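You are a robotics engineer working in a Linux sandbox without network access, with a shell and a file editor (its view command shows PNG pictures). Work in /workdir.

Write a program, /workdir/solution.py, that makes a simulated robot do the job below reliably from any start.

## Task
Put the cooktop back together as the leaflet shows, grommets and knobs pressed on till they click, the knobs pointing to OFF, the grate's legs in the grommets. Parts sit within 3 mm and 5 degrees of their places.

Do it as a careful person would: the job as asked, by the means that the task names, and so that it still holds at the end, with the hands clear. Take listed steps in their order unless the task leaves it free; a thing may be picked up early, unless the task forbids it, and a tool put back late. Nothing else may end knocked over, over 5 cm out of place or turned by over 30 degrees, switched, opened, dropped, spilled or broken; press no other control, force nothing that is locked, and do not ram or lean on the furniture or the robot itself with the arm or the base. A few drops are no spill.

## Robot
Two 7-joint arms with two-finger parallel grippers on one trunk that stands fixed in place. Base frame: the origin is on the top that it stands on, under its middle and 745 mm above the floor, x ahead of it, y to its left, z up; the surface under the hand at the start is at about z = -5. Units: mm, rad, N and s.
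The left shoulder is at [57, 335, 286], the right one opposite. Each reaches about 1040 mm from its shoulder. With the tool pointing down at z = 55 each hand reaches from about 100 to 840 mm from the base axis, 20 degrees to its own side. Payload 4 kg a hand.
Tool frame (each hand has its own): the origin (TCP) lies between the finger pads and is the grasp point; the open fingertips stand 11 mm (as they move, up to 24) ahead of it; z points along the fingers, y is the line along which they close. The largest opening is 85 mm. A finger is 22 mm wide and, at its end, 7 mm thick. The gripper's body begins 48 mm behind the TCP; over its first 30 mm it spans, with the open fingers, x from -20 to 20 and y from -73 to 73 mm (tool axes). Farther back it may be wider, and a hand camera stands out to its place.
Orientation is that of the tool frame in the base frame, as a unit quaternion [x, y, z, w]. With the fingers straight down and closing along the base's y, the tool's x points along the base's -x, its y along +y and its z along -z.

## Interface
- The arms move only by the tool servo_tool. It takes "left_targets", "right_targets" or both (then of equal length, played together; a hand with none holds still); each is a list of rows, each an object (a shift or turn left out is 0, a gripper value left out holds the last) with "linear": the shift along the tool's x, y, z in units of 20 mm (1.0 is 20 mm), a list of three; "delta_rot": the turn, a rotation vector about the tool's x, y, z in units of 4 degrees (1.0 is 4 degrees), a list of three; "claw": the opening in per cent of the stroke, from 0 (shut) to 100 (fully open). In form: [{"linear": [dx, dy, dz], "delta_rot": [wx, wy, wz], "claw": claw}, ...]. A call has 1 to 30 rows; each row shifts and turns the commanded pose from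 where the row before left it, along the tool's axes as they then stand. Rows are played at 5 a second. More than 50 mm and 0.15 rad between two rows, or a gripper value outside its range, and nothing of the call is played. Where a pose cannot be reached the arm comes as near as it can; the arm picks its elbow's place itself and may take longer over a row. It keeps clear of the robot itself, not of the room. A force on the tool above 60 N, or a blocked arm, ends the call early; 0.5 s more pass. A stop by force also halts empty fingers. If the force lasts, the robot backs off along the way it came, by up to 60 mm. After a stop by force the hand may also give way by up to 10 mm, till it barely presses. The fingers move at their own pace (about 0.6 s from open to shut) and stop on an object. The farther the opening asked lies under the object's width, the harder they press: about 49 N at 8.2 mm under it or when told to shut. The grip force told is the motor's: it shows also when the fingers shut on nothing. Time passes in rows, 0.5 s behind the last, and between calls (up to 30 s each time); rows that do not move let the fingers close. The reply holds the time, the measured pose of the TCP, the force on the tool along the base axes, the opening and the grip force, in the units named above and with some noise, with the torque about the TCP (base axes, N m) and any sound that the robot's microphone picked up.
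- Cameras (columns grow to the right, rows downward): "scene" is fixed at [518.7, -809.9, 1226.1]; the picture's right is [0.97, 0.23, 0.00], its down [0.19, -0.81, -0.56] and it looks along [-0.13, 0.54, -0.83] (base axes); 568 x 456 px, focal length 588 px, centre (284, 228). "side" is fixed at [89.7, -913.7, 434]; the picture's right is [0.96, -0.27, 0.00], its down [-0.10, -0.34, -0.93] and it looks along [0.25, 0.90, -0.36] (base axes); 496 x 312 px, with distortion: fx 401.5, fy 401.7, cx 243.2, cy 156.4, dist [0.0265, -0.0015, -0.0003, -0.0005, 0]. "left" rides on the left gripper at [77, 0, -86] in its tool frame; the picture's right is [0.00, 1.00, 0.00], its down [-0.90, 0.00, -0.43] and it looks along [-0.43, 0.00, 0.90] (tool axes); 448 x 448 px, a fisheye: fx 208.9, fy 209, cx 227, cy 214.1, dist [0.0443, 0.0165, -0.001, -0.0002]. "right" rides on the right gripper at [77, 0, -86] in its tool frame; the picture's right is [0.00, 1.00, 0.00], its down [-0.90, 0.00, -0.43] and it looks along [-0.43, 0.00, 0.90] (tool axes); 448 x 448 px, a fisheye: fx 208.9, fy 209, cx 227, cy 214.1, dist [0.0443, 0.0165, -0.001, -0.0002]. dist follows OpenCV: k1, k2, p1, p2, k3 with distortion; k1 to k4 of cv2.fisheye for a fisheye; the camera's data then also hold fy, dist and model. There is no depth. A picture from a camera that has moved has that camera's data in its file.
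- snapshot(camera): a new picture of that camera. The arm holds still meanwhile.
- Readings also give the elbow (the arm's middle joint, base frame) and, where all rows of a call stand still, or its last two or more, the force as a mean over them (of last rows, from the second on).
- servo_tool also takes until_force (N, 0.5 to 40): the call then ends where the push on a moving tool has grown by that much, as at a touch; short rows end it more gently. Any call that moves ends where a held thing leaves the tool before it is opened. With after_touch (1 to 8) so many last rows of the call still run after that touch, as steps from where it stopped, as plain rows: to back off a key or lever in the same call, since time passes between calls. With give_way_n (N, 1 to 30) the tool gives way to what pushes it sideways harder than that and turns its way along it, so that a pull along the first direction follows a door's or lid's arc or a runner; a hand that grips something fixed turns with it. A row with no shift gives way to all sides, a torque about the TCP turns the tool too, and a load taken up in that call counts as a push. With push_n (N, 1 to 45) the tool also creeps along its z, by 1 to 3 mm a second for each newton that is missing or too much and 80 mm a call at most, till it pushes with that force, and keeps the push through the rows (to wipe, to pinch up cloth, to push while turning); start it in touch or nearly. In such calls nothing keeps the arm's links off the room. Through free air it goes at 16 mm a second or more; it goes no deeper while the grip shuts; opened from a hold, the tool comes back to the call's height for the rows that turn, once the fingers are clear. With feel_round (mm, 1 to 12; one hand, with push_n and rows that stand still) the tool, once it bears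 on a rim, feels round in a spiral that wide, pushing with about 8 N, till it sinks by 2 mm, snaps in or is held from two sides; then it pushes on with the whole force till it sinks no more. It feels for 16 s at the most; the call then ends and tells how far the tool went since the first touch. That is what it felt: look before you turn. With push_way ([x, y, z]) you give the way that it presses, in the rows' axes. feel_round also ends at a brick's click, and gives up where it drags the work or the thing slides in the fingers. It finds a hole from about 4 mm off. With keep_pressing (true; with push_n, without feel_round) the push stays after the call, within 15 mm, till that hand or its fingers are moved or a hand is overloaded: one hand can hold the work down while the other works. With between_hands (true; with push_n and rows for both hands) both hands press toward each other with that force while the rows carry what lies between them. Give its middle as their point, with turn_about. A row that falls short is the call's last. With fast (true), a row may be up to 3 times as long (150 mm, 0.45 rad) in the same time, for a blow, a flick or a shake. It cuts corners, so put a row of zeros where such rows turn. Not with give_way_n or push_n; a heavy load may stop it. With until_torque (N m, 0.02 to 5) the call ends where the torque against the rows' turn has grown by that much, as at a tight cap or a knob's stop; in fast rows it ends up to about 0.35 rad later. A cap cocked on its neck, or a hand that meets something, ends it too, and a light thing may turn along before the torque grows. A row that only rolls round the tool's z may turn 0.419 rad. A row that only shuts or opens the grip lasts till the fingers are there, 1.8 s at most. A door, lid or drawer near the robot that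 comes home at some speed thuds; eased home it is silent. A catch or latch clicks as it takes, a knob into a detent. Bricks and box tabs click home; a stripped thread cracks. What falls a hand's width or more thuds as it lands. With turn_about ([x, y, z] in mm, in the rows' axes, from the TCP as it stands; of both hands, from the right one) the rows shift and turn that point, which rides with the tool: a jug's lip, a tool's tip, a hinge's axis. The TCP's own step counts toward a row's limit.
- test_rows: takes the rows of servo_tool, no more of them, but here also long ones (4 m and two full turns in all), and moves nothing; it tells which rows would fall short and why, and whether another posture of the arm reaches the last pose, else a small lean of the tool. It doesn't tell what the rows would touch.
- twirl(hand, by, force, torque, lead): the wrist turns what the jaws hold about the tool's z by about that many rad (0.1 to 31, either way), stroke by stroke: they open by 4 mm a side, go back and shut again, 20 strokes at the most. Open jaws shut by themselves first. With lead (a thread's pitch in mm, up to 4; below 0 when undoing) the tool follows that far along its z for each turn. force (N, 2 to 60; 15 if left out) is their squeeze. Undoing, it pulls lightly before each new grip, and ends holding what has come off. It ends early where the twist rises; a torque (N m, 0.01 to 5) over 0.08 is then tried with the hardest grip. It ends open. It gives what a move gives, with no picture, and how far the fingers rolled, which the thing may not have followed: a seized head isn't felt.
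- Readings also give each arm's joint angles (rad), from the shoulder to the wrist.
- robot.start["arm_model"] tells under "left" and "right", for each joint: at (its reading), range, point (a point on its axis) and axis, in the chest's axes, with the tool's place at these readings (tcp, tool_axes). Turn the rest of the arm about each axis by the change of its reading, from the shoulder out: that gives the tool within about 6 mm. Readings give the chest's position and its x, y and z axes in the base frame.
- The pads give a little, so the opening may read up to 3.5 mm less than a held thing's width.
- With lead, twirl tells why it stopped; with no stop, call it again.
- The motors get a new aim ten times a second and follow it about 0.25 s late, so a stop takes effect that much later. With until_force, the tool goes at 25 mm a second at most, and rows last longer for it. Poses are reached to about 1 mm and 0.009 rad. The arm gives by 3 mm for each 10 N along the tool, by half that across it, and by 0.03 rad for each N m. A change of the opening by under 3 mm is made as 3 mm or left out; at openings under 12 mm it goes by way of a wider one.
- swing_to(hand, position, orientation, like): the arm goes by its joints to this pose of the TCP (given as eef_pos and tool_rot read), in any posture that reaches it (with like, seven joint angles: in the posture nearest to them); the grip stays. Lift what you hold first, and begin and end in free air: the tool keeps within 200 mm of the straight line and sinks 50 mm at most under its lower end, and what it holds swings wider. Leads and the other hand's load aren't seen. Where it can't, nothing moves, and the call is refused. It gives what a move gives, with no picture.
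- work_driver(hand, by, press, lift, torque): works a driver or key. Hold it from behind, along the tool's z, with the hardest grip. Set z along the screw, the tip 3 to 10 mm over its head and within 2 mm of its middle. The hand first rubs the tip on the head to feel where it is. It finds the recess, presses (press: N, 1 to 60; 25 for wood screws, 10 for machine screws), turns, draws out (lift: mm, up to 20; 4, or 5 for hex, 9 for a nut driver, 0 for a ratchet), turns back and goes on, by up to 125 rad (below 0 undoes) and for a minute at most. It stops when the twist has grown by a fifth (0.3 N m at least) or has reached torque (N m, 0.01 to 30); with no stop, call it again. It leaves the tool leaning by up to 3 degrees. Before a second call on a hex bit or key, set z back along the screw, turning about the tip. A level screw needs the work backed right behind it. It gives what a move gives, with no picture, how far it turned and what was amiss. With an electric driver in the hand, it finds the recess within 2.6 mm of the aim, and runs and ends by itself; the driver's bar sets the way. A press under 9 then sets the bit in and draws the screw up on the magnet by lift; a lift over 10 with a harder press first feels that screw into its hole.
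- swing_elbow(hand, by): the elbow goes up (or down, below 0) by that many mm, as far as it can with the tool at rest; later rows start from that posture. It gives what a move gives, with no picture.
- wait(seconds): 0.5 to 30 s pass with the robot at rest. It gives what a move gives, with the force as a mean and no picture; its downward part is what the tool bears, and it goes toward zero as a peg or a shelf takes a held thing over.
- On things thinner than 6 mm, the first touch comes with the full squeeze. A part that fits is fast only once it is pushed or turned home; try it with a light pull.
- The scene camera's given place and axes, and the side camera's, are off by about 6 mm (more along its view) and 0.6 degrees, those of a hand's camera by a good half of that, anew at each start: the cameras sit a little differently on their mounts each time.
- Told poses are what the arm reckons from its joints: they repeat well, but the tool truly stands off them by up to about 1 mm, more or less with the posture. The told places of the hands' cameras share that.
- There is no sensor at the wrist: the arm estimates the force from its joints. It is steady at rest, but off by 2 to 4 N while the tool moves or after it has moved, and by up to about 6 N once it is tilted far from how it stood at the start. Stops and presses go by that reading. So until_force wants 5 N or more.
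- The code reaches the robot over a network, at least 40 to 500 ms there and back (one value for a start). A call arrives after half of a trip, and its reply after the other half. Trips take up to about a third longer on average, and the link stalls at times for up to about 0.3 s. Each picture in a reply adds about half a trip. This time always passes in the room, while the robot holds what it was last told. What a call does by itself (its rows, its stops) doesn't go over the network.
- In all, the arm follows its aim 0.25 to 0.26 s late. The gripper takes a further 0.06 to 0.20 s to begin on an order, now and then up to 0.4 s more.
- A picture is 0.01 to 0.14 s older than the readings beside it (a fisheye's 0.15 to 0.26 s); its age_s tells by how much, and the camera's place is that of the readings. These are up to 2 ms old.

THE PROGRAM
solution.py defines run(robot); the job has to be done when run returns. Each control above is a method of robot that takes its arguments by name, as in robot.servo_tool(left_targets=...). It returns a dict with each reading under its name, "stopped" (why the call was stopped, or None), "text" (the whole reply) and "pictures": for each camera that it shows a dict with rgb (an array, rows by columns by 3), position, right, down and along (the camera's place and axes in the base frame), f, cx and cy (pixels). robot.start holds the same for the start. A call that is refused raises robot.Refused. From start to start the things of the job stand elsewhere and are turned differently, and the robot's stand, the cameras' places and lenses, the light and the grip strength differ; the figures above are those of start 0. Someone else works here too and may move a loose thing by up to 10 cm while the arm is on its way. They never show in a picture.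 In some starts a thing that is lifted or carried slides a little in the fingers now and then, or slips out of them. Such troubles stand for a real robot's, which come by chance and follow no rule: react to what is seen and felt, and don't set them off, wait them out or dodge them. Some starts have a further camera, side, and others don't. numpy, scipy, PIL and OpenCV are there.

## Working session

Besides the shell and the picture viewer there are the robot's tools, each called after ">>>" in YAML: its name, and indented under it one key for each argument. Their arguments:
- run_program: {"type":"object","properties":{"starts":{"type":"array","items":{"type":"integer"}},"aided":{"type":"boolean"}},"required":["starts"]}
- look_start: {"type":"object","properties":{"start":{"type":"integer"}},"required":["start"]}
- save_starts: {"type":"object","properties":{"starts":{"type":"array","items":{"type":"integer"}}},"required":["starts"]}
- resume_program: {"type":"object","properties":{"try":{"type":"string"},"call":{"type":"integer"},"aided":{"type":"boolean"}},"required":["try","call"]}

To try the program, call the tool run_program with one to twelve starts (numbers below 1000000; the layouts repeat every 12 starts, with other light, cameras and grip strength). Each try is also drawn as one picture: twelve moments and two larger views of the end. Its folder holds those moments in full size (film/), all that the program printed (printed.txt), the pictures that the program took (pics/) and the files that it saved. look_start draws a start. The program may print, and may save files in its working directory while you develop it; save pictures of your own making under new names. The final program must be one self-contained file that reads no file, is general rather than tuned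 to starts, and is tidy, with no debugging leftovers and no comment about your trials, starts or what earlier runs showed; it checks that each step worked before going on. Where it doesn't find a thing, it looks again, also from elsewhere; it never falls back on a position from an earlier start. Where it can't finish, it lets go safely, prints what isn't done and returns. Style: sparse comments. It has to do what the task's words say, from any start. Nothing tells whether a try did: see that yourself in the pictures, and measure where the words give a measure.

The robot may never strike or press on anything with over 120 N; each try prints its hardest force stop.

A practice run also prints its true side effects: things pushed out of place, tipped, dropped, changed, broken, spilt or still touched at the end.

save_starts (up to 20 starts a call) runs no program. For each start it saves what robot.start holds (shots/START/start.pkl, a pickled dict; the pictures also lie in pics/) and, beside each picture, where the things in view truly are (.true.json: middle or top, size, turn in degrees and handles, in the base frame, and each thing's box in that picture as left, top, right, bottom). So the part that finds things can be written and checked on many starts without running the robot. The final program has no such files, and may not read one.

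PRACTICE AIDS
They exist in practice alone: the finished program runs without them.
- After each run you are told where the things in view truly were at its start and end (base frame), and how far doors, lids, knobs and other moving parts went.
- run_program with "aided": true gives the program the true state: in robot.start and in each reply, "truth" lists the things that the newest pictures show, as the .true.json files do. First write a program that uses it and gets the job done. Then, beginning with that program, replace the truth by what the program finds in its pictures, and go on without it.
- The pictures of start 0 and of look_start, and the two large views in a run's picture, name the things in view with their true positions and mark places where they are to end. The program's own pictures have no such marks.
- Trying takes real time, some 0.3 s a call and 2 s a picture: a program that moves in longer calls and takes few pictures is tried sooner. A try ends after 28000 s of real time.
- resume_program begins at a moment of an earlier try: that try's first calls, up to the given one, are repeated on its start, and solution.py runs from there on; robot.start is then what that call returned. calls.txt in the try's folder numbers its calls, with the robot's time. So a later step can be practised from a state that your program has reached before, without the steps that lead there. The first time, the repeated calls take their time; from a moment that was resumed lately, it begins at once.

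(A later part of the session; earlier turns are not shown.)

```bash
cd /workdir; cat src/aa_geometry.py src/ab_hand.py src/b_parts.py
```

```text
"""Reassembles a two-burner gas cooktop with two arms. Units: mm, rad, N."""
import heapq
import itertools
from collections import Counter
from dataclasses import dataclass

import cv2
import numpy as np
from numpy.linalg import inv, norm
from scipy.spatial.transform import Rotation

PI = np.pi
DEG = PI / 180
X, Y, Z = np.eye(3)


# ---------------------------------------------------------------- geometry

def unit(v):
    return v / (norm(v, axis=-1, keepdims=True) + 1e-12)


def frame(place=(0, 0, 0), turn=(0, 0, 0)):
    pose = np.eye(4)
    pose[:3, :3] = cv2.Rodrigues(np.array(turn, float))[0]
    pose[:3, 3] = place
    return pose


def frame_from(place, y, z):
    pose = frame(place)
    pose[:3, :3] = np.column_stack([np.cross(y, z), y, z])
    return pose


def apply(pose, points):
    return np.asarray(points, float) @ pose[:3, :3].T + pose[:3, 3]


def turn_of(pose):
    return Rotation.from_matrix(pose[:3, :3]).as_rotvec()


def tilt_of(pose):
    return np.arccos(np.clip(pose[2, 2], -1, 1))


def raised(pose, by):
    return frame(by * Z) @ pose


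def gap(a, b):
    return norm(a[:3, 3] - b[:3, 3])


def circle(count):
    return np.arange(count) * 2 * PI / count


def pointing_down(place, yaw, lean=0.0):
    return frame(place, yaw * Z) @ frame(turn=(PI - lean) * Y)


class Solid:
    """A union of boxes and cylinders."""

    def __init__(self, poses=(), halves=(), rounds=()):
        self.poses = np.reshape(poses, (-1, 4, 4))
        self.halves = np.reshape(halves, (-1, 3)).astype(float)
        self.rounds = np.array(rounds, bool)

    def __add__(self, other):
        return Solid(np.r_[self.poses, other.poses], np.r_[self.halves, other.halves],
                     np.r_[self.rounds, other.rounds])

    def at(self, pose):
        return Solid(pose @ self.poses, self.halves, self.rounds)

    def grown(self, by):
        return Solid(self.poses, self.halves + by, self.rounds)

    def clearance(self, balls, enough=40.0):
        """Least distance to balls given as rows of x, y, z, radius."""
        offsets = balls[:, :3] - self.poses[:, None, :3, 3]
        bounds = norm(self.halves, axis=1)[:, None] + balls[:, 3] + enough
        k, n = np.nonzero(np.einsum('kni,kni->kn', offsets, offsets) < bounds ** 2)
        local = np.abs(np.einsum('kji,kj->ki', self.poses[k, :3, :3], offsets[k, n]))
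        rounds = self.rounds[k]
        local[rounds, 0] = np.hypot(local[rounds, 0], local[rounds, 1])
        local[rounds, 1] = 0
        out = local - self.halves[k]
        distance = norm(np.maximum(out, 0), axis=1) + np.minimum(out.max(1), 0)
        return (distance - balls[n, 3]).min(initial=enough)

    def covers(self, eye, points, in_front=False):
        """Which of the sight lines from the eye through the points meet the solid."""
        rays = unit(points - eye)
        middles = self.poses[:, :3, 3] - eye
        reach = (middles ** 2).sum(1) - (self.halves ** 2).sum(1)
        k, n = np.nonzero((middles @ rays.T) ** 2 > reach[:, None])
        o = np.einsum('kji,kj->ki', self.poses[:, :3, :3], -middles)[k]
        v = np.einsum('kji,kj->ki', self.poses[k, :3, :3], rays[n]) + 1e-12
        half = (self.halves[k] + 0.005) * np.sign(v)
        enter, leave = ((-half - o) / v).max(1), ((half - o) / v).min(1)
        a, b = (v[:, :2] ** 2).sum(1), (o * v)[:, :2].sum(1)
        root = np.sqrt(np.maximum(b * b - a * ((o[:, :2] ** 2).sum(1) - half[:, 0] ** 2), 0))
        enter = np.where(self.rounds[k], np.maximum(enter, (-b - root) / a), enter)
        leave = np.where(self.rounds[k], np.minimum(leave, (-b + root) / a), leave)
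        met = (enter < leave) & (leave > 0)
        if in_front:
            met &= enter < norm(points[n] - eye, axis=1)
        return np.bincount(n[met], minlength=len(points)) > 0

    def edges(self, pitch, eye=np.zeros(3)):
        """Points and tangents on all edges, and on the flanks of cylinders as the eye sees them."""
        points, tangents = [], []
        for pose, half, is_round in zip(self.poses, self.halves, self.rounds):
            if is_round:
                a = circle(int(max(12, 2 * PI * half[0] / pitch)))
                for z in {-half[2], half[2]}:
                    points.append(apply(pose, np.c_[np.cos(a), np.sin(a), 0 * a] * half + z * Z))
                    tangents.append(np.c_[-np.sin(a), np.cos(a), 0 * a] @ pose[:3, :3].T)
                e = (eye - pose[:3, 3]) @ pose[:3, :3]
                spread = np.arccos(min(1, half[0] / (np.hypot(e[0], e[1]) + 1e-9)))
                flanks = np.arctan2(e[1], e[0]) + np.array([-spread, spread])
                lines = [(half * (np.cos(f), np.sin(f), 0), 2) for f in flanks]
            else:
                lines = [(half * np.roll((0, s, t), i), i) for i in range(3)
                         for s in (-1, 1) for t in (-1, 1)]
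            for middle, i in lines:
                count = int(round(2 * half[i] / pitch))
                steps = ((np.arange(count) + 0.5) * 2 / max(count, 1) - 1) * half[i]
                points.append(apply(pose, middle) + steps[:, None] * pose[:3, i])
                tangents.append(np.tile(pose[:3, i], (count, 1)))
        return np.vstack(points), np.vstack(tangents)

    def lowest(self):
        return self.edges(3)[0][:, 2].min()

    def outline(self, eye, pitch):
        """Points on the silhouette and their outward directions."""
        points, tangents = self.edges(pitch, eye)
        out = unit(np.cross(points - eye, tangents))
        probes = np.vstack([points + out * s for s in (0.12, -0.12, 2.0, -2.0)])
        ahead, behind, far_ahead, far_behind = self.covers(eye, probes).reshape(4, -1)
        keep = (behind & ~ahead & ~far_ahead) | (ahead & ~behind & ~far_behind)
        return points[keep], np.where(ahead[:, None], -out, out)[keep]


def union(solids):
    return sum(solids, Solid())


def box(middle, size, turn=(0, 0, 0)):
    return Solid(frame(middle, turn), np.divide(size, 2), [False])


def drum(radius, low, high, at=(0, 0)):
    return Solid(frame((*at, (low + high) / 2)), (radius, radius, (high - low) / 2), [True])


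def hoop(radius, thickness, low, high, at=(0, 0)):
    stave = box((radius + thickness / 2, 0, (low + high) / 2), (thickness, 0.4 * radius, high - low))
    return union(stave.at(frame((*at, 0), angle * Z)) for angle in circle(16))


def rod(a, b, radius):
    a, b = np.array(a, float), np.array(b, float)
    axis = unit(b - a)
    across = unit(np.cross(axis, np.eye(3)[np.abs(axis).argmin()]))
    return Solid(frame_from((a + b) / 2, across, axis), (radius, radius, norm(b - a) / 2), [True])


def as_balls(points, radius):
    return np.c_[points, np.full(len(points), radius)]


def balls_at(pose, balls):
    return np.c_[apply(pose, balls[:, :3]), balls[:, 3]]


def swept(balls, way, steps):
    return np.vstack([balls + np.r_[step * way, 0] for step in steps])


# ---------------------------------------------------------------- the hand

CAMERA = np.array([77.0, 0.0, -86.0])
FULL_OPENING = 85.0


def fingertip(opening):
    """How far the fingertips stand ahead of the TCP."""
    return np.sqrt(57.15 ** 2 - (opening / 2 - 4.9) ** 2) - 33.2


def finger_shape(opening):
    """What the hand hides from its own camera, in the tool frame."""
    tip, y = fingertip(opening), opening / 2
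    shape = box((0, 0, -68), (44, 150, 40))
    for s in (-1, 1):
        shape += box((0, s * (y + 3.3), tip - 20), (22, 7, 40))
        shape += box((0, s * (y + 7), tip - 28), (22, 13, 43))
        shape += box((0, s * (y + 14), tip - 58), (38, 34, 38))
        shape += box((0, s * (y / 2 + 28), tip / 2 - 58), (38, 58, 28))
    return shape


def hand_balls(opening):
    """Balls that enclose the fingers, the gripper, its cameras and the wrist."""
    tip, y = fingertip(opening), opening / 2
    side = [(x, y + 3.3, tip - 3.2, 3.5) for x in (-8, 0, 8)]
    side += [(x, y + 6.3, tip - back, 8) for x in (-5, 5) for back in (13, 23, 33, 43)]
    side += [(x, y + 14, tip - 54, 17) for x in (-7, 7)]
    side += [(0, y / 2 + 36, -50, 22), (0, 57, -72, 25), (0, 20, -70, 29), (56, 24, -163, 40)]
    middle = [(82, 0, -100, 31), (55, 0, -113, 20), (0, 0, -309, 62)]
    middle += [(0, 0, z, 52) for z in (-112, -155, -200, -250)]
    return np.vstack([side, np.multiply(side, (1, -1, 1, 1)), middle])


# ---------------------------------------------------------------- the cooktop and its parts
# The cooktop's frame lies on its plate between the burners, with y away from the knobs.
# A part's frame lies under its middle, with z up as it is mounted.

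PLATE_HEIGHT = 45.0
CORNERS = [(x, y) for y in (72.5, -72.5) for x in (-155, 155)]
BURNERS = [(-85, 0), (85, 0)]
SPINDLES = [(-85, -112.7), (85, -112.7)]
OFF_MARKS = np.array([(-85, -88, 0), (85, -88, 0)])
WELLS = union(drum(55, 0, 0, at) for at in BURNERS)
HUBS = union(drum(15, -10, 11, at) for at in BURNERS)
OPENINGS = WELLS + union(drum(5.25, 0, 0, at) for at in CORNERS)
HOB_BASE = box((0, -25, -27), (340, 215, 36))
HOB_CASE = box((0, -25, -4.5), (360, 235, 9)) + HOB_BASE
BESIDE_HOB = [(0, 150, 0), (240, -25, 0), (0, -200, 0), (-240, -25, 0)]
HOB = (HOB_BASE
       + union(box((0, y, -5), (360, depth, 10)) for y, depth in ((73.75, 37.5), (-98.75, 87.5)))
       + union(box((x, 0, -5), (width, 110, 10)) for x, width in ((-160, 40), (0, 60), (160, 40)))
       + union(hoop(55, 20, -10, 0, at) for at in BURNERS) + HUBS
       + union(drum(3, 0, 13, at) for at in SPINDLES))

# The leaflet's frame lies in the middle of its lower edge, with x toward the wall.
LEAFLET_SLOPE = frame(turn=-54 * DEG * Y)
LEAFLET_FOOT = box((20, 0, 0), (40, 420, 0))
LEAFLET_SHEET = box((164, 0, 0), (328, 420, 0)).at(LEAFLET_SLOPE)
LEAFLET = box((164, 0, -80), (328, 420, 160)).at(LEAFLET_SLOPE)
BLOCK = box((0, 0, 6.5), (175, 40, 13))
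BLOCK_HOLES = [(x, 0) for x in (-67.5, -22.5, 22.5, 67.5)]
BLOCK_LOOKS = [(box((0, 0, 13), (175, 40, 0)), 'bright'),
               (union(drum(5, 13, 13, at) for at in BLOCK_HOLES), 'dark')]

# The table's frame lies at its far right corner, between the wall and a counter.
TABLE_CORNER = box((-350, 600, 0), (700, 1200, 0))
TABLE = box((0, 0, -50), (4000, 4000, 100))
OFF_TABLE = (box((298, 600, 0), (600, 3000, 20)) + box((-500, -280, 0), (1400, 600, 20))
             + box((-1090, 600, 0), (600, 3000, 20)))
WALL_AND_COUNTER = (box((103, 600, 0), (200, 3000, 2600), -1.5 * DEG * Y)
                    + box((-500, -310, 0), (1400, 600, 370)))
NOT_YET_SEEN = box((0, 0, 0), (3000, 3000, 560)) + box((750, 0, 500), (200, 3000, 1600))
WORK_MIDDLE, WORK_SIZE = (400, 130), (960, 1620)

BAR_HEIGHT = 42.0
GRATE_TIPPINGS = [frame(BAR_HEIGHT * Z, (x, y, 0)) @ frame(-BAR_HEIGHT * Z)
                  for x, y in ((0.25, 0), (-0.25, 0), (0, 0.14), (0, -0.14))]
GRATE_LOOKALIKES = [frame((x, y, 0)) for x in (-77, 0, 77) for y in (-72.5, 0, 72.5)]
POINTER = box((0, 8.6, 27.4), (2.9, 13.7, 0))


def grate_shape():
    bars = [((0, -72.5), (0, 72.5)), ((-62, 0), (62, 0))]
    for s in (-1, 1):
        bars += [((-155, 72.5 * s), (155, 72.5 * s)), ((155 * s, -72.5), (155 * s, 72.5)),
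                 ((155 * s, 0), (108 * s, 0))]
        bars += [((x, 72.5 * s), (x, 23 * s)) for x, _ in BURNERS]
    return (union(rod((*a, BAR_HEIGHT), (*b, BAR_HEIGHT), 3) for a, b in bars)
            + union(drum(3, 0, 44, at) for at in CORNERS))


@dataclass(eq=False)
class Grip:
    pose: np.ndarray  # of the tool, in the part's frame
    width: float
    cost: float


def grips(width, tip, lowest, yaws=circle(24), aside=0.0, along=(0,), cost=0.0, most_lean=60):
    """Grips with the fingertips at a height, or higher where a corner would sink below lowest."""
    found = []
    for yaw, x, degrees in itertools.product(yaws, along, range(-most_lean, most_lean + 1, 15)):
        lean = degrees * DEG
        height = max(tip, lowest + 11 * abs(np.sin(lean)))
        for off in (0, -4 * np.sign(lean)) if abs(degrees) > 15 else (0, -5, 5):
            tips = pointing_down((x + 5 * np.sin(lean) + off, aside, height), 0, lean)
            found.append(Grip(frame(turn=yaw * Z) @ tips @ frame(-fingertip(width) * Z), width,
                              cost + abs(lean) + 2 * lean ** 2 + 0.15 * abs(off)))
    return found


@dataclass(eq=False)
class Kind:
    name: str
    shape: Solid
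    radius: float
    height: float
    entry: float          # how far above its seat it first meets its counterpart
    grips: list           # with which it can be mounted
    waist: float = 0.0    # height of its widest section, if the fingers can span that
    tilts: tuple = (0,)   # in which it can be set down, in degrees
    turns: int = 24       # how many ways round it fits
    clicks: bool = False
    squeeze: float = 0.0  # the opening asked for while holding it
    marks: tuple = ()     # layers of (shape, tone) on its flat faces
    shiny: bool = False   # its sides mirror their surroundings, so only its marks show
    walls: Solid = None   # what the fingers meet, if it is hollow

    def looks(self, pose=np.eye(4)):
        """The layers of (shape, tone) by which it is seen."""
        if self.shiny and pose[2, 2] > 0.97:
            return self.marks
        return [(self.shape, 'any' if self.shiny else 'dark'), *self.marks]

    def resting(self, place, yaw=0.0, tilt=0.0):
        """Its pose with the middle over a place on which it rests."""
        pose = frame(turn=yaw * Z) @ frame(turn=tilt * DEG * X) @ frame(-self.height / 2 * Z)
        return raised(frame(place) @ pose, -self.shape.at(pose).lowest())


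def crown(name, radius, stem, leaning):
    marks = ((drum(radius + 0.3, 26, 26), 'grey'), (drum(radius - 4.2, 25, 25), 'dark'),
             (drum(stem, 0, 0).at(frame(turn=PI * X)), 'any'))
    return Kind(name, drum(stem, 0, 11) + drum(radius, 11, 26), radius, 26, 12,
                grips(2 * radius, 13, 8), waist=18.5, tilts=(0, leaning, 60, 90, 180),
                marks=marks, shiny=True)


def cap(name, radius):
    shape = drum(radius - 8, 0, 6) + drum(radius + 0.3, 6, 12) + drum(0.7 * radius, 12, 13.5)
    return Kind(name, shape, radius, 14, 6, grips(2 * radius, 4, 1.5), waist=9, tilts=(0, 70, 180))


GROMMET = Kind('grommet', drum(4.6, 0, 7) + drum(9, 7, 18), 9, 18, 7, grips(18, 9, 4.5),
               waist=12.5, tilts=(0, 56, 92, 180), clicks=True, squeeze=11)
RING = Kind('drip ring', drum(42, 0, 8) + drum(53.3, 8, 19), 53, 20, 21,
            grips(2.5, 11.5, 10.5, aside=51, most_lean=30)
            + grips(2.5, 11.5, 10.5, aside=-51, most_lean=30),
            marks=((drum(16.7, 0.5, 0.5), 'bright'),),
            walls=drum(42, 0, 2) + hoop(42, 8, 0, 8) + hoop(49.5, 3, 8, 19))
LARGE_CROWN, SMALL_CROWN = crown('large crown', 27, 9.7, 34), crown('small crown', 20, 7.5, 41)
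LARGE_CAP, SMALL_CAP = cap('large cap', 29), cap('small cap', 22)
GRATE = Kind('grate', grate_shape(), 175, 45, 9,
             grips(6, 28, 22, circle(4), along=(-19, 19), most_lean=45), turns=2)
KNOB = Kind('knob', drum(18, 0, 7) + drum(17, 7, 13.5) + box((0, 0, 20), (12, 31.4, 14)), 18, 27,
            12, grips(12, 15.5, 15, (PI / 2, -PI / 2), most_lean=45), waist=7,
            tilts=(0, 30, 110, 180), turns=1, clicks=True, marks=((POINTER, 'bright'),))

# The leaflet's steps in their order: each part and its seat on the cooktop.
STEPS = ([(GROMMET, (*at, -7)) for at in CORNERS]
         + [(RING, (*at, -9.5)) for at in BURNERS]
         + [(LARGE_CROWN, (*BURNERS[0], -1)), (SMALL_CROWN, (*BURNERS[1], -1))]
         + [(LARGE_CAP, (*BURNERS[0], 19)), (SMALL_CAP, (*BURNERS[1], 19))]
         + [(GRATE, (0, 0, 2))]
         + [(KNOB, (*at, 1)) for at in SPINDLES])


@dataclass(eq=False)
class Part:
    kind: Kind
    pose: np.ndarray

    @property
    def solid(self):
        return self.kind.shape.at(self.pose)

    @property
    def middle(self):
        return apply(self.pose, self.kind.height / 2 * Z)

    @property
    def stands(self):
        return abs(self.pose[2, 2]) > 0.97

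    def waist_grips(self):
        """Grips from above, however it lies."""
        kind, axis = self.kind, self.pose[:3, 2]
        if not kind.waist:
            return []
        waist, floor = apply(self.pose, kind.waist * Z), self.solid.lowest()
        heading = np.arctan2(*(self.pose[1::-1, 0] if self.stands else axis[1::-1]))
        base = inv(self.pose) @ frame((*waist[:2], floor), heading * Z)
        askew = 0 if self.stands else 4 if kind.radius < 20 else np.inf
        return [Grip(base @ grip.pose, grip.width,
                     grip.cost + (askew if abs(grip.pose[0, 1]) > 0.1 else 0))
                for depth, cost in ((4.5, 0), (1.5, 1.5))
                for grip in grips(2 * kind.radius, waist[2] - floor - depth, 1.5, cost=cost)]


class Setback(Exception):
    """A step did not work this time."""
```

```bash
cd /workdir; cat src/c_vision.py src/d_finding.py
```

```text
# ---------------------------------------------------------------- pictures

def sample(image, pixels):
    pixels = np.atleast_2d(pixels).astype(np.float32)
    flat = pixels.ndim == 2
    values = cv2.remap(image, pixels[:, None] if flat else pixels, None, cv2.INTER_CUBIC,
                       borderMode=cv2.BORDER_REPLICATE)
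    return values[:, 0] if flat else values


class View:
    """A picture of a hand camera. Its mount holds the camera's shift, turn and centre errors."""

    def __init__(self, picture, mount, robot_shape):
        self.picture, self.mount, self.robot_shape = picture, mount, robot_shape
        self.told = frame_from(picture['position'], picture['down'], picture['along'])
        self.rgb = picture['rgb'].astype(np.float32)
        light = self.rgb @ np.float32([0.45, 0.4, 0.15])
        light /= np.percentile(light[40:230, 70:380], 65) + 1
        soft = cv2.GaussianBlur(self.rgb, (0, 0), 0.7) + 12
        warmth = np.log(soft[..., 0] / soft[..., 2])
        # Each of these rises from a thing of that tone to its surroundings.
        self.tones = {'dark': light, 'bright': -light, 'grey': 2 * warmth}
        self.tones['any'] = np.dstack([light, 1.2 * warmth])

    @property
    def eye(self):
        return apply(self.told, self.mount[:3])

    def project(self, points, mount=None):
        mount = self.mount if mount is None else mount
        camera, lens = self.told @ frame(mount[:3], mount[3:6]), self.picture
        local = (points - camera[:3, 3]) @ camera[:3, :3]
        off_axis = np.hypot(local[..., 0], local[..., 1]) + 1e-9
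        angle = np.arctan2(off_axis, local[..., 2])
        scale = angle * np.polyval([*lens['dist'][::-1], 1], np.minimum(angle ** 2, 3)) / off_axis
        return (local[..., :2] * scale[..., None] * (lens['f'], lens['fy'])
                + (lens['cx'], lens['cy']) + mount[6:])

    def shows(self, points, screens=Solid()):
        pixels = self.project(points)
        seen = ((pixels > 4) & (pixels < np.subtract(self.rgb.shape[1::-1], 5))).all(1)
        seen &= unit(points - self.eye) @ self.told[:3, 2] > np.cos(1.02)
        seen[seen] = ~(self.robot_shape + screens).covers(self.eye, points[seen], in_front=True)
        return seen

    def find_edges(self, points, outward, tone, reach):
        """The edge next to each outline point: its pixel, its normal and its strength."""
        def slopes_of(image):
            profiles = sample(image, pixels[:, None] + normals[:, None] * steps[:, None])
            return cv2.GaussianBlur(np.gradient(profiles, 0.5, axis=1), (5, 1), 0.9)

        pixels = self.project(points)
        tangents = self.project(points + 0.1 * np.cross(unit(points - self.eye), outward)) - pixels
        normals = unit(tangents[:, ::-1] * (1, -1))
        steps = np.arange(-reach - 1, reach + 1.01, 0.5)
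        slopes = slopes_of(self.tones[tone])
        slopes = norm(slopes, axis=2) if tone == 'any' else slopes
        rows = np.arange(len(points))
        best = (slopes * np.exp(-0.5 * (steps / reach) ** 2))[:, 1:-1].argmax(1) + 1
        before, peak, after = (slopes[rows, best + i] for i in (-1, 0, 1))
        bend = np.minimum(before - 2 * peak + after, -1e-6)
        offsets = steps[best] + np.clip((before - after) / (4 * bend), -0.5, 0.5)
        if tone == 'dark':
            # In a shadow, a black thing differs from the wood mainly by its colour.
            peak = peak + np.clip(0.35 * slopes_of(self.tones['grey'])[rows, best], 0, np.abs(peak))
        return pixels + normals * offsets[:, None], normals, np.clip(peak / 0.04 - 0.75, 0, 1)


class Match:
    """The outline of a shape, paired with the edges near it in one view."""

    def __init__(self, view, shape, tone, pose, reach, clutter):
        eye = apply(inv(pose), view.eye)
        points, outward = shape.outline(eye, np.clip(shape.halves.max() / 12, 1.5, 8))
        placed = apply(pose, points)
        seen = view.shows(placed) & ~clutter.covers(view.eye, placed)
        if not shape.halves[:, 2].any():
            seen &= unit(apply(inv(shape.poses[0]), eye))[2] > 0.25
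        self.view, self.points, self.share = view, points[seen], seen.sum() / max(len(seen), 1)
        self.pixels, self.normals, self.strength = np.zeros((0, 2)), np.zeros((0, 2)), np.zeros(0)
        if seen.any():
            self.pixels, self.normals, self.strength = view.find_edges(
                placed[seen], outward[seen] @ pose[:3, :3].T, tone, reach)
            # Blur moves an edge toward its darker side.
            self.pixels += self.normals * {'dark': 0.4, 'bright': -0.4}.get(tone, 0)

    def errors(self, pose, mount=None):
        pixels = self.view.project(apply(pose, self.points), mount)
        return ((pixels - self.pixels) * self.normals).sum(1)


def robust_step(errors, spread, weights, scale, drift=0.0):
    """The change of parameters that cancels most errors; spread is each one's expected size."""
    now = errors(0 * spread)
    slopes = np.column_stack([(errors(step * 0.01) - now) * 100 for step in np.diag(spread)])
    change = np.zeros(len(spread))
    for width in (3 * scale, 1.5 * scale, scale, scale):
        weighted = slopes.T * weights / (1 + ((now + slopes @ change) / width) ** 2) ** 2
        change = -np.linalg.solve(weighted @ slopes + 0.5 * np.eye(len(spread)),
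                                  weighted @ now + 0.5 * drift / spread)
    return change * spread


@dataclass
class Fit:
    pose: np.ndarray
    score: float             # share of the visible outline that lies on an edge
    seen: float = 0.0        # share of the outline that is visible in the best view
    seen_again: float = 0.0  # and in the second best

    @property
    def trust(self):
        return self.score * min(1, self.seen / 0.65) * min(1, 0.5 + self.seen_again / 0.8)


FLAT = np.array([8, 8, 1e-3, 1e-6, 1e-6, 0.2])
LEVEL = np.array([8, 8, 3, 1e-6, 1e-6, 0.2])
FREE = np.array([5, 5, 4, 0.2, 0.2, 0.2])
IN_FINGERS = np.array([2, 1, 1, 0.03, 0.05, 0.03])
BARELY = np.array([2, 2, 0.05, 1e-6, 1e-6, 0.002])


def fit(layers, pose, views, freedom=FLAT, reaches=(6, 4, 2, 2), clutter=Solid(), pivot=None):
    """Moves layers of (shape, tone) until their outlines lie on the edges in the views."""
    def matched(reach):
        found = [Match(view, shape, tone, pose, reach, clutter)
                 for view in views for shape, tone in layers]
        return found, np.concatenate([m.strength for m in found])

    def moved(change):
        return pivot @ frame(change[:3], change[3:]) @ inv(pivot) @ pose

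    def errors(change):
        trial = moved(change)
        return np.concatenate([m.errors(trial) for m in matches])

    if pivot is None:
        pivot = frame(apply(pose, layers[0][0].poses[:, :3, 3].mean(0)))
    for reach in reaches:
        matches, strength = matched(reach)
        pose = moved(robust_step(errors, freedom, strength, reach / 2))
    matches, strength = matched(2)
    on_edge = strength * np.exp(-errors(np.zeros(6)) ** 2 / 1.5)
    shares = sorted((m.share for m in matches[::len(layers)]), reverse=True)
    return Fit(pose, on_edge.sum() / max(len(on_edge), 8), *shares[:2])


def calibrate(views, hob, height_doubt):
    """Corrects the mount of the views' camera on the bare cooktop and returns the cooktop's pose."""
    def moved(change):
        return hob @ frame(change[8:11], change[11] * Z)

    def errors(change):
        return np.concatenate([m.errors(moved(change), mount + change[:8])
                               for m in matches]) + change[12]

    mount = views[0].mount
    spread = np.array([3, 3, 3, 0.006, 0.006, 0.006, 1.5, 1.5, 10, 10, height_doubt, 0.1, 0.3])
    for reach in (10, 8, 5, 3, 2, 2):
        matches = [Match(view, OPENINGS, 'dark', hob, reach, Solid()) for view in views]
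        strength = np.concatenate([m.strength for m in matches])
        step = robust_step(errors, spread, strength, reach / 2.5, np.r_[mount, np.zeros(5)])
        mount += step[:8]
        hob = moved(step)
    return hob


# ---------------------------------------------------------------- finding things

def median_of_seen(stack):
    stack = np.sort(stack, axis=0)
    count = np.isfinite(stack).sum(0, keepdims=True)
    return sum(np.take_along_axis(stack, i, 0)[0] for i in ((count - 1) // 2, count // 2)) / 2


class Map:
    """The edges that the views agree on in a level plane, as complex gradients."""

    def __init__(self, views, middle, size, screens=Solid(), pitch=2.5):
        self.pitch, self.shape = pitch, [int(side / pitch / 6) * 6 for side in size]
        self.corner = np.array(middle) - np.r_[self.shape, 0] * pitch / 2
        points = self.corner + pitch * np.dstack([*np.indices(self.shape), np.zeros(self.shape)])
        coarse, stack = points[1::3, 1::3], []
        for view in views:
            seen = view.shows(coarse.reshape(-1, 3), screens).reshape(coarse.shape[:2])
            seen &= unit(view.eye - coarse)[..., 2] > 0.55
            if seen.any():
                seen = np.kron(seen, np.ones((3, 3), bool))
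                tones = sample(np.dstack([view.tones['dark'], view.tones['grey']]),
                               view.project(points))
                tones[..., 0] = 0.6 * np.log(np.maximum(tones[..., 0], 0) + 0.08)
                tones -= np.percentile(tones[seen], 65, axis=0)
                stack.append(np.where(seen[..., None], tones, np.nan))
        tones = median_of_seen(np.array(stack or [np.zeros((*self.shape, 2))]))
        slopes = [cv2.GaussianBlur(np.nan_to_num(np.gradient(tones, axis=i)), (0, 0), 1.0)
                  for i in (0, 1)]
        slopes = slopes[0] + 1j * slopes[1]
        slopes /= np.abs(slopes) + 0.05
        dark, grey = (np.fft.fft2(slopes[..., i]) for i in (0, 1))
        self.spectra = {'dark': dark, 'bright': -dark, 'grey': grey, 'warm': -grey,
                        'any': np.fft.fft2((slopes ** 2 / (np.abs(slopes) + 1e-6)).sum(-1))}

    def cells(self, offsets):
        return tuple((np.round(offsets[:, :2] / self.pitch).astype(int) % self.shape).T)

    def response(self, points, outward, tone):
        """How well an outline matches, for each cell that its origin may lie on."""
        kernel, directions = np.zeros(self.shape, complex), unit(outward[:, :2]) @ (1, 1j)
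        np.add.at(kernel, self.cells(points), directions ** (2 if tone == 'any' else 1))
        return np.fft.ifft2(self.spectra[tone] * np.fft.fft2(kernel).conj()).real / len(points)

    def search(self, layers, yaws, count=1, apart=12.0):
        """The poses in the plane at which layers of (shape, tone) match best."""
        outlines = [(*shape.outline(3000 * Z, 3), tone) for shape, tone in layers]
        best, best_yaw = np.zeros(self.shape), np.zeros(self.shape)
        for yaw in yaws:
            turn = frame(turn=yaw * Z)
            score = np.mean([self.response(apply(turn, points), apply(turn, outward), tone)
                             for points, outward, tone in outlines], axis=0)
            best_yaw[score > best] = yaw
            best = np.maximum(best, score)
        poses = []
        while len(poses) < count and best.max() > 0.1:
            i, j = np.unravel_index(best.argmax(), best.shape)
            poses.append(frame(self.corner + self.pitch * np.array([i, j, 0]), best_yaw[i, j] * Z))
            cv2.circle(best, (int(j), int(i)), int(apart / self.pitch), 0, -1)
        return poses


def best_of(fits, least=0.0):
    return max((f for f in fits if f.score > least), key=lambda f: f.score, default=None)


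def locate_hob(views):
    plane = Map(views, (*WORK_MIDDLE, PLATE_HEIGHT - 5), WORK_SIZE, pitch=5)
    guesses = plane.search([(WELLS, 'dark'), (HOB_CASE, 'grey')], circle(72), count=3, apart=30)
    found = best_of((fit([(OPENINGS, 'dark')], guess, views, LEVEL, (8, 6, 4, 3))
                     for guess in guesses), 0.28)
    if not found:
        return None

    def redness(pose):
        marks = apply(pose, (OFF_MARKS[:, None] + np.mgrid[-6:7:2, -6:7:2, :1].T.reshape(-1, 3))
                      .reshape(-1, 3))
        colours = [sample(v.rgb, v.project(marks))[v.shows(marks)] for v in views]
        return sum((c @ (1, -2, 1)).max(initial=0) for c in colours)

    found.pose = max((found.pose, found.pose @ frame(turn=PI * Z)), key=redness)
    return found


def nearest_views(views, place, screens, count=5):
    """The nearest views that show a place from different directions."""
    chosen = []
    for view in sorted(views, key=lambda v: norm(v.eye - place)):
        way = unit(view.eye - place)
        if (way[2] > 0.5 and len(chosen) < count
                and all(norm(way - unit(other.eye - place)) > 0.1 for other in chosen)
                and view.shows(place[None], screens)[0]):
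            chosen.append(view)
    return chosen


def tumbled_poses(kind, tone, views, place, span, screens):
    """For each tilt, the likeliest poses of a part that lies within a span of a place."""
    def cast(eye, points):
        return eye + (points - eye) * (eye[2] - place[2]) / (eye[2] - points[:, 2:])

    spots = place + np.mgrid[-span:span:1.5, -span:span:1.5, -6:22:2].reshape(3, -1).T
    planes = [Map([view], place, [2 * (span + kind.radius) + 50] * 2, screens, 1.5) for view in views]
    cells = [plane.cells(cast(view.eye, spots) - plane.corner) for view, plane in zip(views, planes)]
    for tilt in np.linspace(0, PI, 11):
        found = []
        for yaw, spin in itertools.product(circle(1 + round(16 * np.sin(tilt))),
                                           (0, PI / 2) if kind is KNOB else (0,)):
            pose = frame(place, yaw * Z) @ frame(turn=tilt * X) @ frame(-kind.height / 2 * Z, spin * Z)
            score = 0
            for view, plane, at in zip(views, planes, cells):
                points, outward = kind.shape.at(pose).outline(view.eye, 3)
                score = score + plane.response(cast(view.eye, points) - place, outward, tone)[at]
            found.append((score.max(), frame(spots[score.argmax()] - place) @ pose))
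        yield from (pose for _, pose in sorted(found, key=lambda f: f[0])[-2:])


def turned_to_pointer(pose, views):
    """Turns a knob's pose about its axis until the pointer lies on the white stripe."""
    stripes = np.array([[(x, y, 27) for y in range(6, 15, 2)] for x in (-4.5, 0, 4.5)])

    def contrast(trial):
        light = np.array([sample(v.tones['dark'], v.project(apply(trial, stripes))) for v in views])
        return (light[:, 1] - np.maximum(light[:, 0], light[:, 2])).mean()

    return max((pose @ frame(turn=yaw * Z) for yaw in circle(90)), key=contrast)


class Scene:
    """Where everything stands."""

    def __init__(self, robot_base):
        self.robot_base = robot_base
        self.hob = frame(PLATE_HEIGHT * Z)
        self.untouched = True
        self.loose, self.mounted, self.found_empty, self.block_seats = [], [], [], []
        self.leaflet = self.block = self.off_table = Solid()
        self.furniture = NOT_YET_SEEN

    @property
    def level(self):
        return self.hob[2, 3] - PLATE_HEIGHT

    def things(self, without=None):
        return HOB.at(self.hob) + self.block + union(
            (part.kind.walls or part.kind.shape).at(part.pose)
            for part in self.loose + self.mounted if part is not without)

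    def loose_parts(self, kind):
        """The loose parts of a kind; any that lies on the cooktop has to go first."""
        parts = [part for part in self.loose if part.kind is kind]
        return [part for part in parts if self.over(HOB_CASE, part.middle)] or parts

    def over(self, solid, place):
        return (place[2] > self.hob[2, 3] - 15
                and solid.at(self.hob).covers(place + 100 * Z, place[None])[0])

    def table(self):
        return TABLE.at(frame(self.level * Z))

    def screens(self, height):
        """What may hide a thing at that height."""
        return self.leaflet + (HOB_CASE.at(self.hob) if height < self.hob[2, 3] - 10 else Solid())

    def missing(self):
        return (Counter(kind for kind, _ in STEPS)
                - Counter(part.kind for part in self.loose + self.mounted))

    def find_hob(self, views):
        found = locate_hob(views)
        if found:
            self.hob = found.pose
        return found is not None

    def find_furniture(self, views):
        def plane(screens, height=0, pitch=5):
            return Map(views, (*WORK_MIDDLE, self.level + height), WORK_SIZE,
                       (case + screens).grown(4), pitch)

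        case = HOB_CASE.at(self.hob)
        corners = plane(Solid()).search([(TABLE_CORNER, 'warm'), (TABLE_CORNER, 'bright')],
                                        np.arange(-16, 16, 0.5) * DEG)
        if not corners:
            return False
        self.off_table = OFF_TABLE.at(corners[0])
        guesses = plane(self.off_table).search([(LEAFLET_FOOT, 'grey')],
                                               np.arange(-30, 30, 1.5) * DEG, 3, 30)
        leaflet = best_of((fit([(LEAFLET_SHEET, 'grey')], guess, views, FLAT, (10, 6, 4, 3), case)
                           for guess in guesses), 0.15)
        if not leaflet:
            return False
        self.leaflet = LEAFLET.at(leaflet.pose)
        self.furniture = self.leaflet.grown(4) + WALL_AND_COUNTER.at(corners[0])
        guesses = plane(self.off_table + self.leaflet, 13, 2.5).search(BLOCK_LOOKS, circle(72)[:36], 3)
        block = best_of((fit(BLOCK_LOOKS, raised(guess, -13), views, FLAT, (3, 2, 2))
                         for guess in guesses), 0.25)
        if block:
            self.block = BLOCK.at(block.pose)
            self.block_seats = [block.pose @ frame((*at, 6)) for at in BLOCK_HOLES]
        note('furniture', corner=corners[0], leaflet=leaflet, block=block)  # dev
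        return True

    def fit_hob(self, guess, views, clutter=Solid(), pivot=None):
        grommets = union(part.solid for part in self.mounted if part.kind is GROMMET)
        others = union(part.solid for part in self.mounted if part.kind is not GROMMET)
        clutter = (clutter + others.at(guess @ inv(self.hob))).grown(1.5)
        return fit([(OPENINGS + grommets.at(inv(self.hob)), 'dark')], guess, views,
                   BARELY, (4, 3, 2, 2), clutter, pivot)

    def move_hob(self, pose):
        for part in self.mounted:
            part.pose = pose @ inv(self.hob) @ part.pose
        self.hob = pose

    def shows_seated(self, part, views, tolerance):
        if not views:
            return False
        found = fit([(shape, 'any') for shape, _ in part.kind.looks()], part.pose, views, FLAT, (2, 2))
        note('mounted', part=part, found=found)  # dev
        return found.score > 0.35 and gap(found.pose, part.pose) < tolerance

    def layers(self, part):
        """On the plate nothing bright stands out, and in a well nothing dark."""
        layers = part.kind.looks(part.pose)
        if self.over(HOB_CASE if part.kind.shiny else WELLS, part.middle):
            return [(shape, 'any') for shape, _ in layers]
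        return layers

    def refit(self, part, views, freedom=FLAT, reaches=(5, 3, 2)):
        screens = self.screens(part.middle[2])
        if part.kind is not GRATE:
            views = nearest_views(views, part.middle, screens)
        if not views:
            return Fit(part.pose, 0)
        pose, layers, on_hob = part.pose, self.layers(part), self.over(HOB_CASE, part.middle)
        clutter = screens + union(other.solid for other in self.loose + self.mounted
                                  if other is not part and (other.kind.clicks or not on_hob)).grown(1.5)
        if part.kind is KNOB and pose[2, 2] > 0.8:
            pose = fit(layers[:1], pose, views, freedom, reaches, clutter).pose
            pose, reaches = turned_to_pointer(pose, views), (2, 2)
        found = fit(layers, pose, views, freedom, reaches, clutter)
        if part.kind.turns > 2 and part.stands:
            found.pose = found.pose @ frame(turn=-turn_of(inv(pose) @ found.pose) * Z)
        return found

    def floor_under(self, place):
        if self.over(HOB_CASE, place):
            return np.r_[place[:2], self.hob[2, 3] - 9 * self.over(WELLS, place)]
        return np.r_[place[:2], self.level]

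    def unlikeliness(self, part):
        """How much better than usual a part has to fit to be believed in this pose."""
        kind, tilt = part.kind, tilt_of(part.pose) / DEG
        doubt = (tilt > 0.5) * (0.15 if self.untouched and tilt > 40 else 0.04)
        if kind is GRATE or (tilt < 5 and any(gap(seat, part.pose) < 3 for seat in self.block_seats)):
            return doubt
        others = self.things(part) + self.robot_base
        rise = part.solid.lowest() - self.floor_under(part.middle)[2]
        room = others.clearance(as_balls([part.middle], 0), 100)
        overlap = -others.clearance(as_balls(part.solid.edges(6)[0], 0))
        if room < 1 or rise > 45 or tilt > max(kind.tilts) + 70:
            return 1
        if rise > 3 or min(abs(tilt - stable) for stable in kind.tilts) > 25:
            doubt += 0.05 if room < kind.radius + 8 else 0.2
        if kind is GROMMET and self.over(HUBS, part.middle):
            doubt += 0.3
        return (doubt + max(0.1 * (-rise - 2), 0.05 * (overlap - 2.5), 0)
                + 0.05 * sum(norm(part.middle - place) < 15 for place in self.found_empty))

    def settle(self, part, views):
        """Finds out how a part rests near its present place, and how well that fits."""
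        def consider(poses, freedom, reaches=(5, 3, 2), handicap=0.0):
            for pose in poses:
                part.pose = pose
                found = self.refit(part, views, freedom, reaches)
                part.pose = found.pose
                doubt = self.unlikeliness(part) + handicap + 0.05 * (freedom is FREE and part.stands)
                if found.trust - doubt > best.score:
                    best.pose, best.score = found.pose, found.trust - doubt

        kind, floor, best = part.kind, self.floor_under(part.middle), Fit(part.pose, -np.inf)
        consider([part.pose], FLAT)
        consider([kind.resting(floor, yaw, tilt) for tilt in kind.tilts if kind.waist
                  for yaw in circle(8 if tilt % 180 else 1)], FLAT)
        consider([seat for seat in self.block_seats
                  if kind is GROMMET and norm(seat[:3, 3] - floor) < 15], FLAT)
        consider([kind.resting(floor)], LEVEL, handicap=0.05)
        if kind is GRATE and best.score < 0.8:
            for moves in (GRATE_TIPPINGS, GRATE_LOOKALIKES):
                consider(best.pose @ moves, FREE, (10, 6, 4, 2))
        elif kind is not GRATE and best.score < 0.85:
            part.pose = kind.resting(floor, 0, 180)
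            screens, span = self.screens(floor[2]), 45 if self.over(HOB_CASE, floor) else 15
            near = nearest_views(views, part.middle, screens, 4)
            if len(near) > 1:
                consider(tumbled_poses(kind, self.layers(part)[0][1], near, part.middle, span, screens),
                         FREE, (3, 2, 2))
                consider([best.pose @ frame(2 * kind.waist * Z, PI * X)], FREE)
        for _ in range(2):
            consider([best.pose], FREE)
        part.pose = best.pose
        return best.score

    def forget_moved(self, views):
        """Drops the parts that are no longer where they were, and returns them."""
        fits = {part: self.refit(part, views) for part in self.loose}
        gone = [part for part, found in fits.items() if found.seen > 0.7 and found.score < 0.35]
        self.loose = [part for part in self.loose if part not in gone]
        self.found_empty += [part.middle for part in gone]
        return gone

    def guesses(self, views, floor, middle, size):
        planes = {}
        for kind, count in self.missing().items():
            height = BAR_HEIGHT if kind is GRATE else kind.height if kind.shiny else 12
            if height not in planes:
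                planes[height] = Map(views, (*middle[:2], floor + height), size,
                                     self.screens(floor).grown(2)
                                     + self.off_table.at(frame((floor + height - self.level) * Z)))
            yaws = circle(144)[:72] if kind is GRATE else [0]
            for pose in planes[height].search(kind.looks()[:1], yaws, count + 4, 1.2 * kind.radius):
                yield Part(kind, raised(pose, -height))

    def is_new(self, part):
        return part.kind in self.missing() and all(
            norm(part.middle - other.middle) > 0.7 * (part.kind.radius + other.kind.radius)
            for other in self.loose + [p for p in self.mounted if p.kind is part.kind or p.kind.clicks]
            if GRATE not in (part.kind, other.kind))

    def adopt(self, guesses, views):
        """Takes the guesses that fit best as the missing parts, the plain cases first."""
        scores = {}
        for part in sorted(guesses, key=lambda guess: -self.refit(guess, views).trust):
            if self.is_new(part):
                scores[part] = self.settle(part, views)
                if scores[part] > 0.8 and self.is_new(part):
                    self.loose.append(part)
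        for part in sorted(scores, key=scores.get, reverse=True):
            if scores[part] > 0.52 and self.is_new(part):
                self.loose.append(part)
            note('candidate', part=part, score=scores[part], taken=part in self.loose)  # dev

    def find_on_table(self, views):
        self.adopt(self.guesses(views, self.level, WORK_MIDDLE, WORK_SIZE), views)

    def find_near(self, views, place):
        guesses = [*self.guesses(views, self.level, place, (600, 600))]
        if norm(place - self.hob[:3, 3]) < 300:
            spots = apply(self.hob, np.mgrid[-140:141:70, -105:60:78, :1].reshape(3, -1).T)
            guesses += self.guesses(views, self.hob[2, 3], self.hob[:3, 3], (500, 500))
            guesses += [Part(kind, frame(spot)) for kind in self.missing() if kind.waist for spot in spots]
        self.adopt(guesses, views)
```

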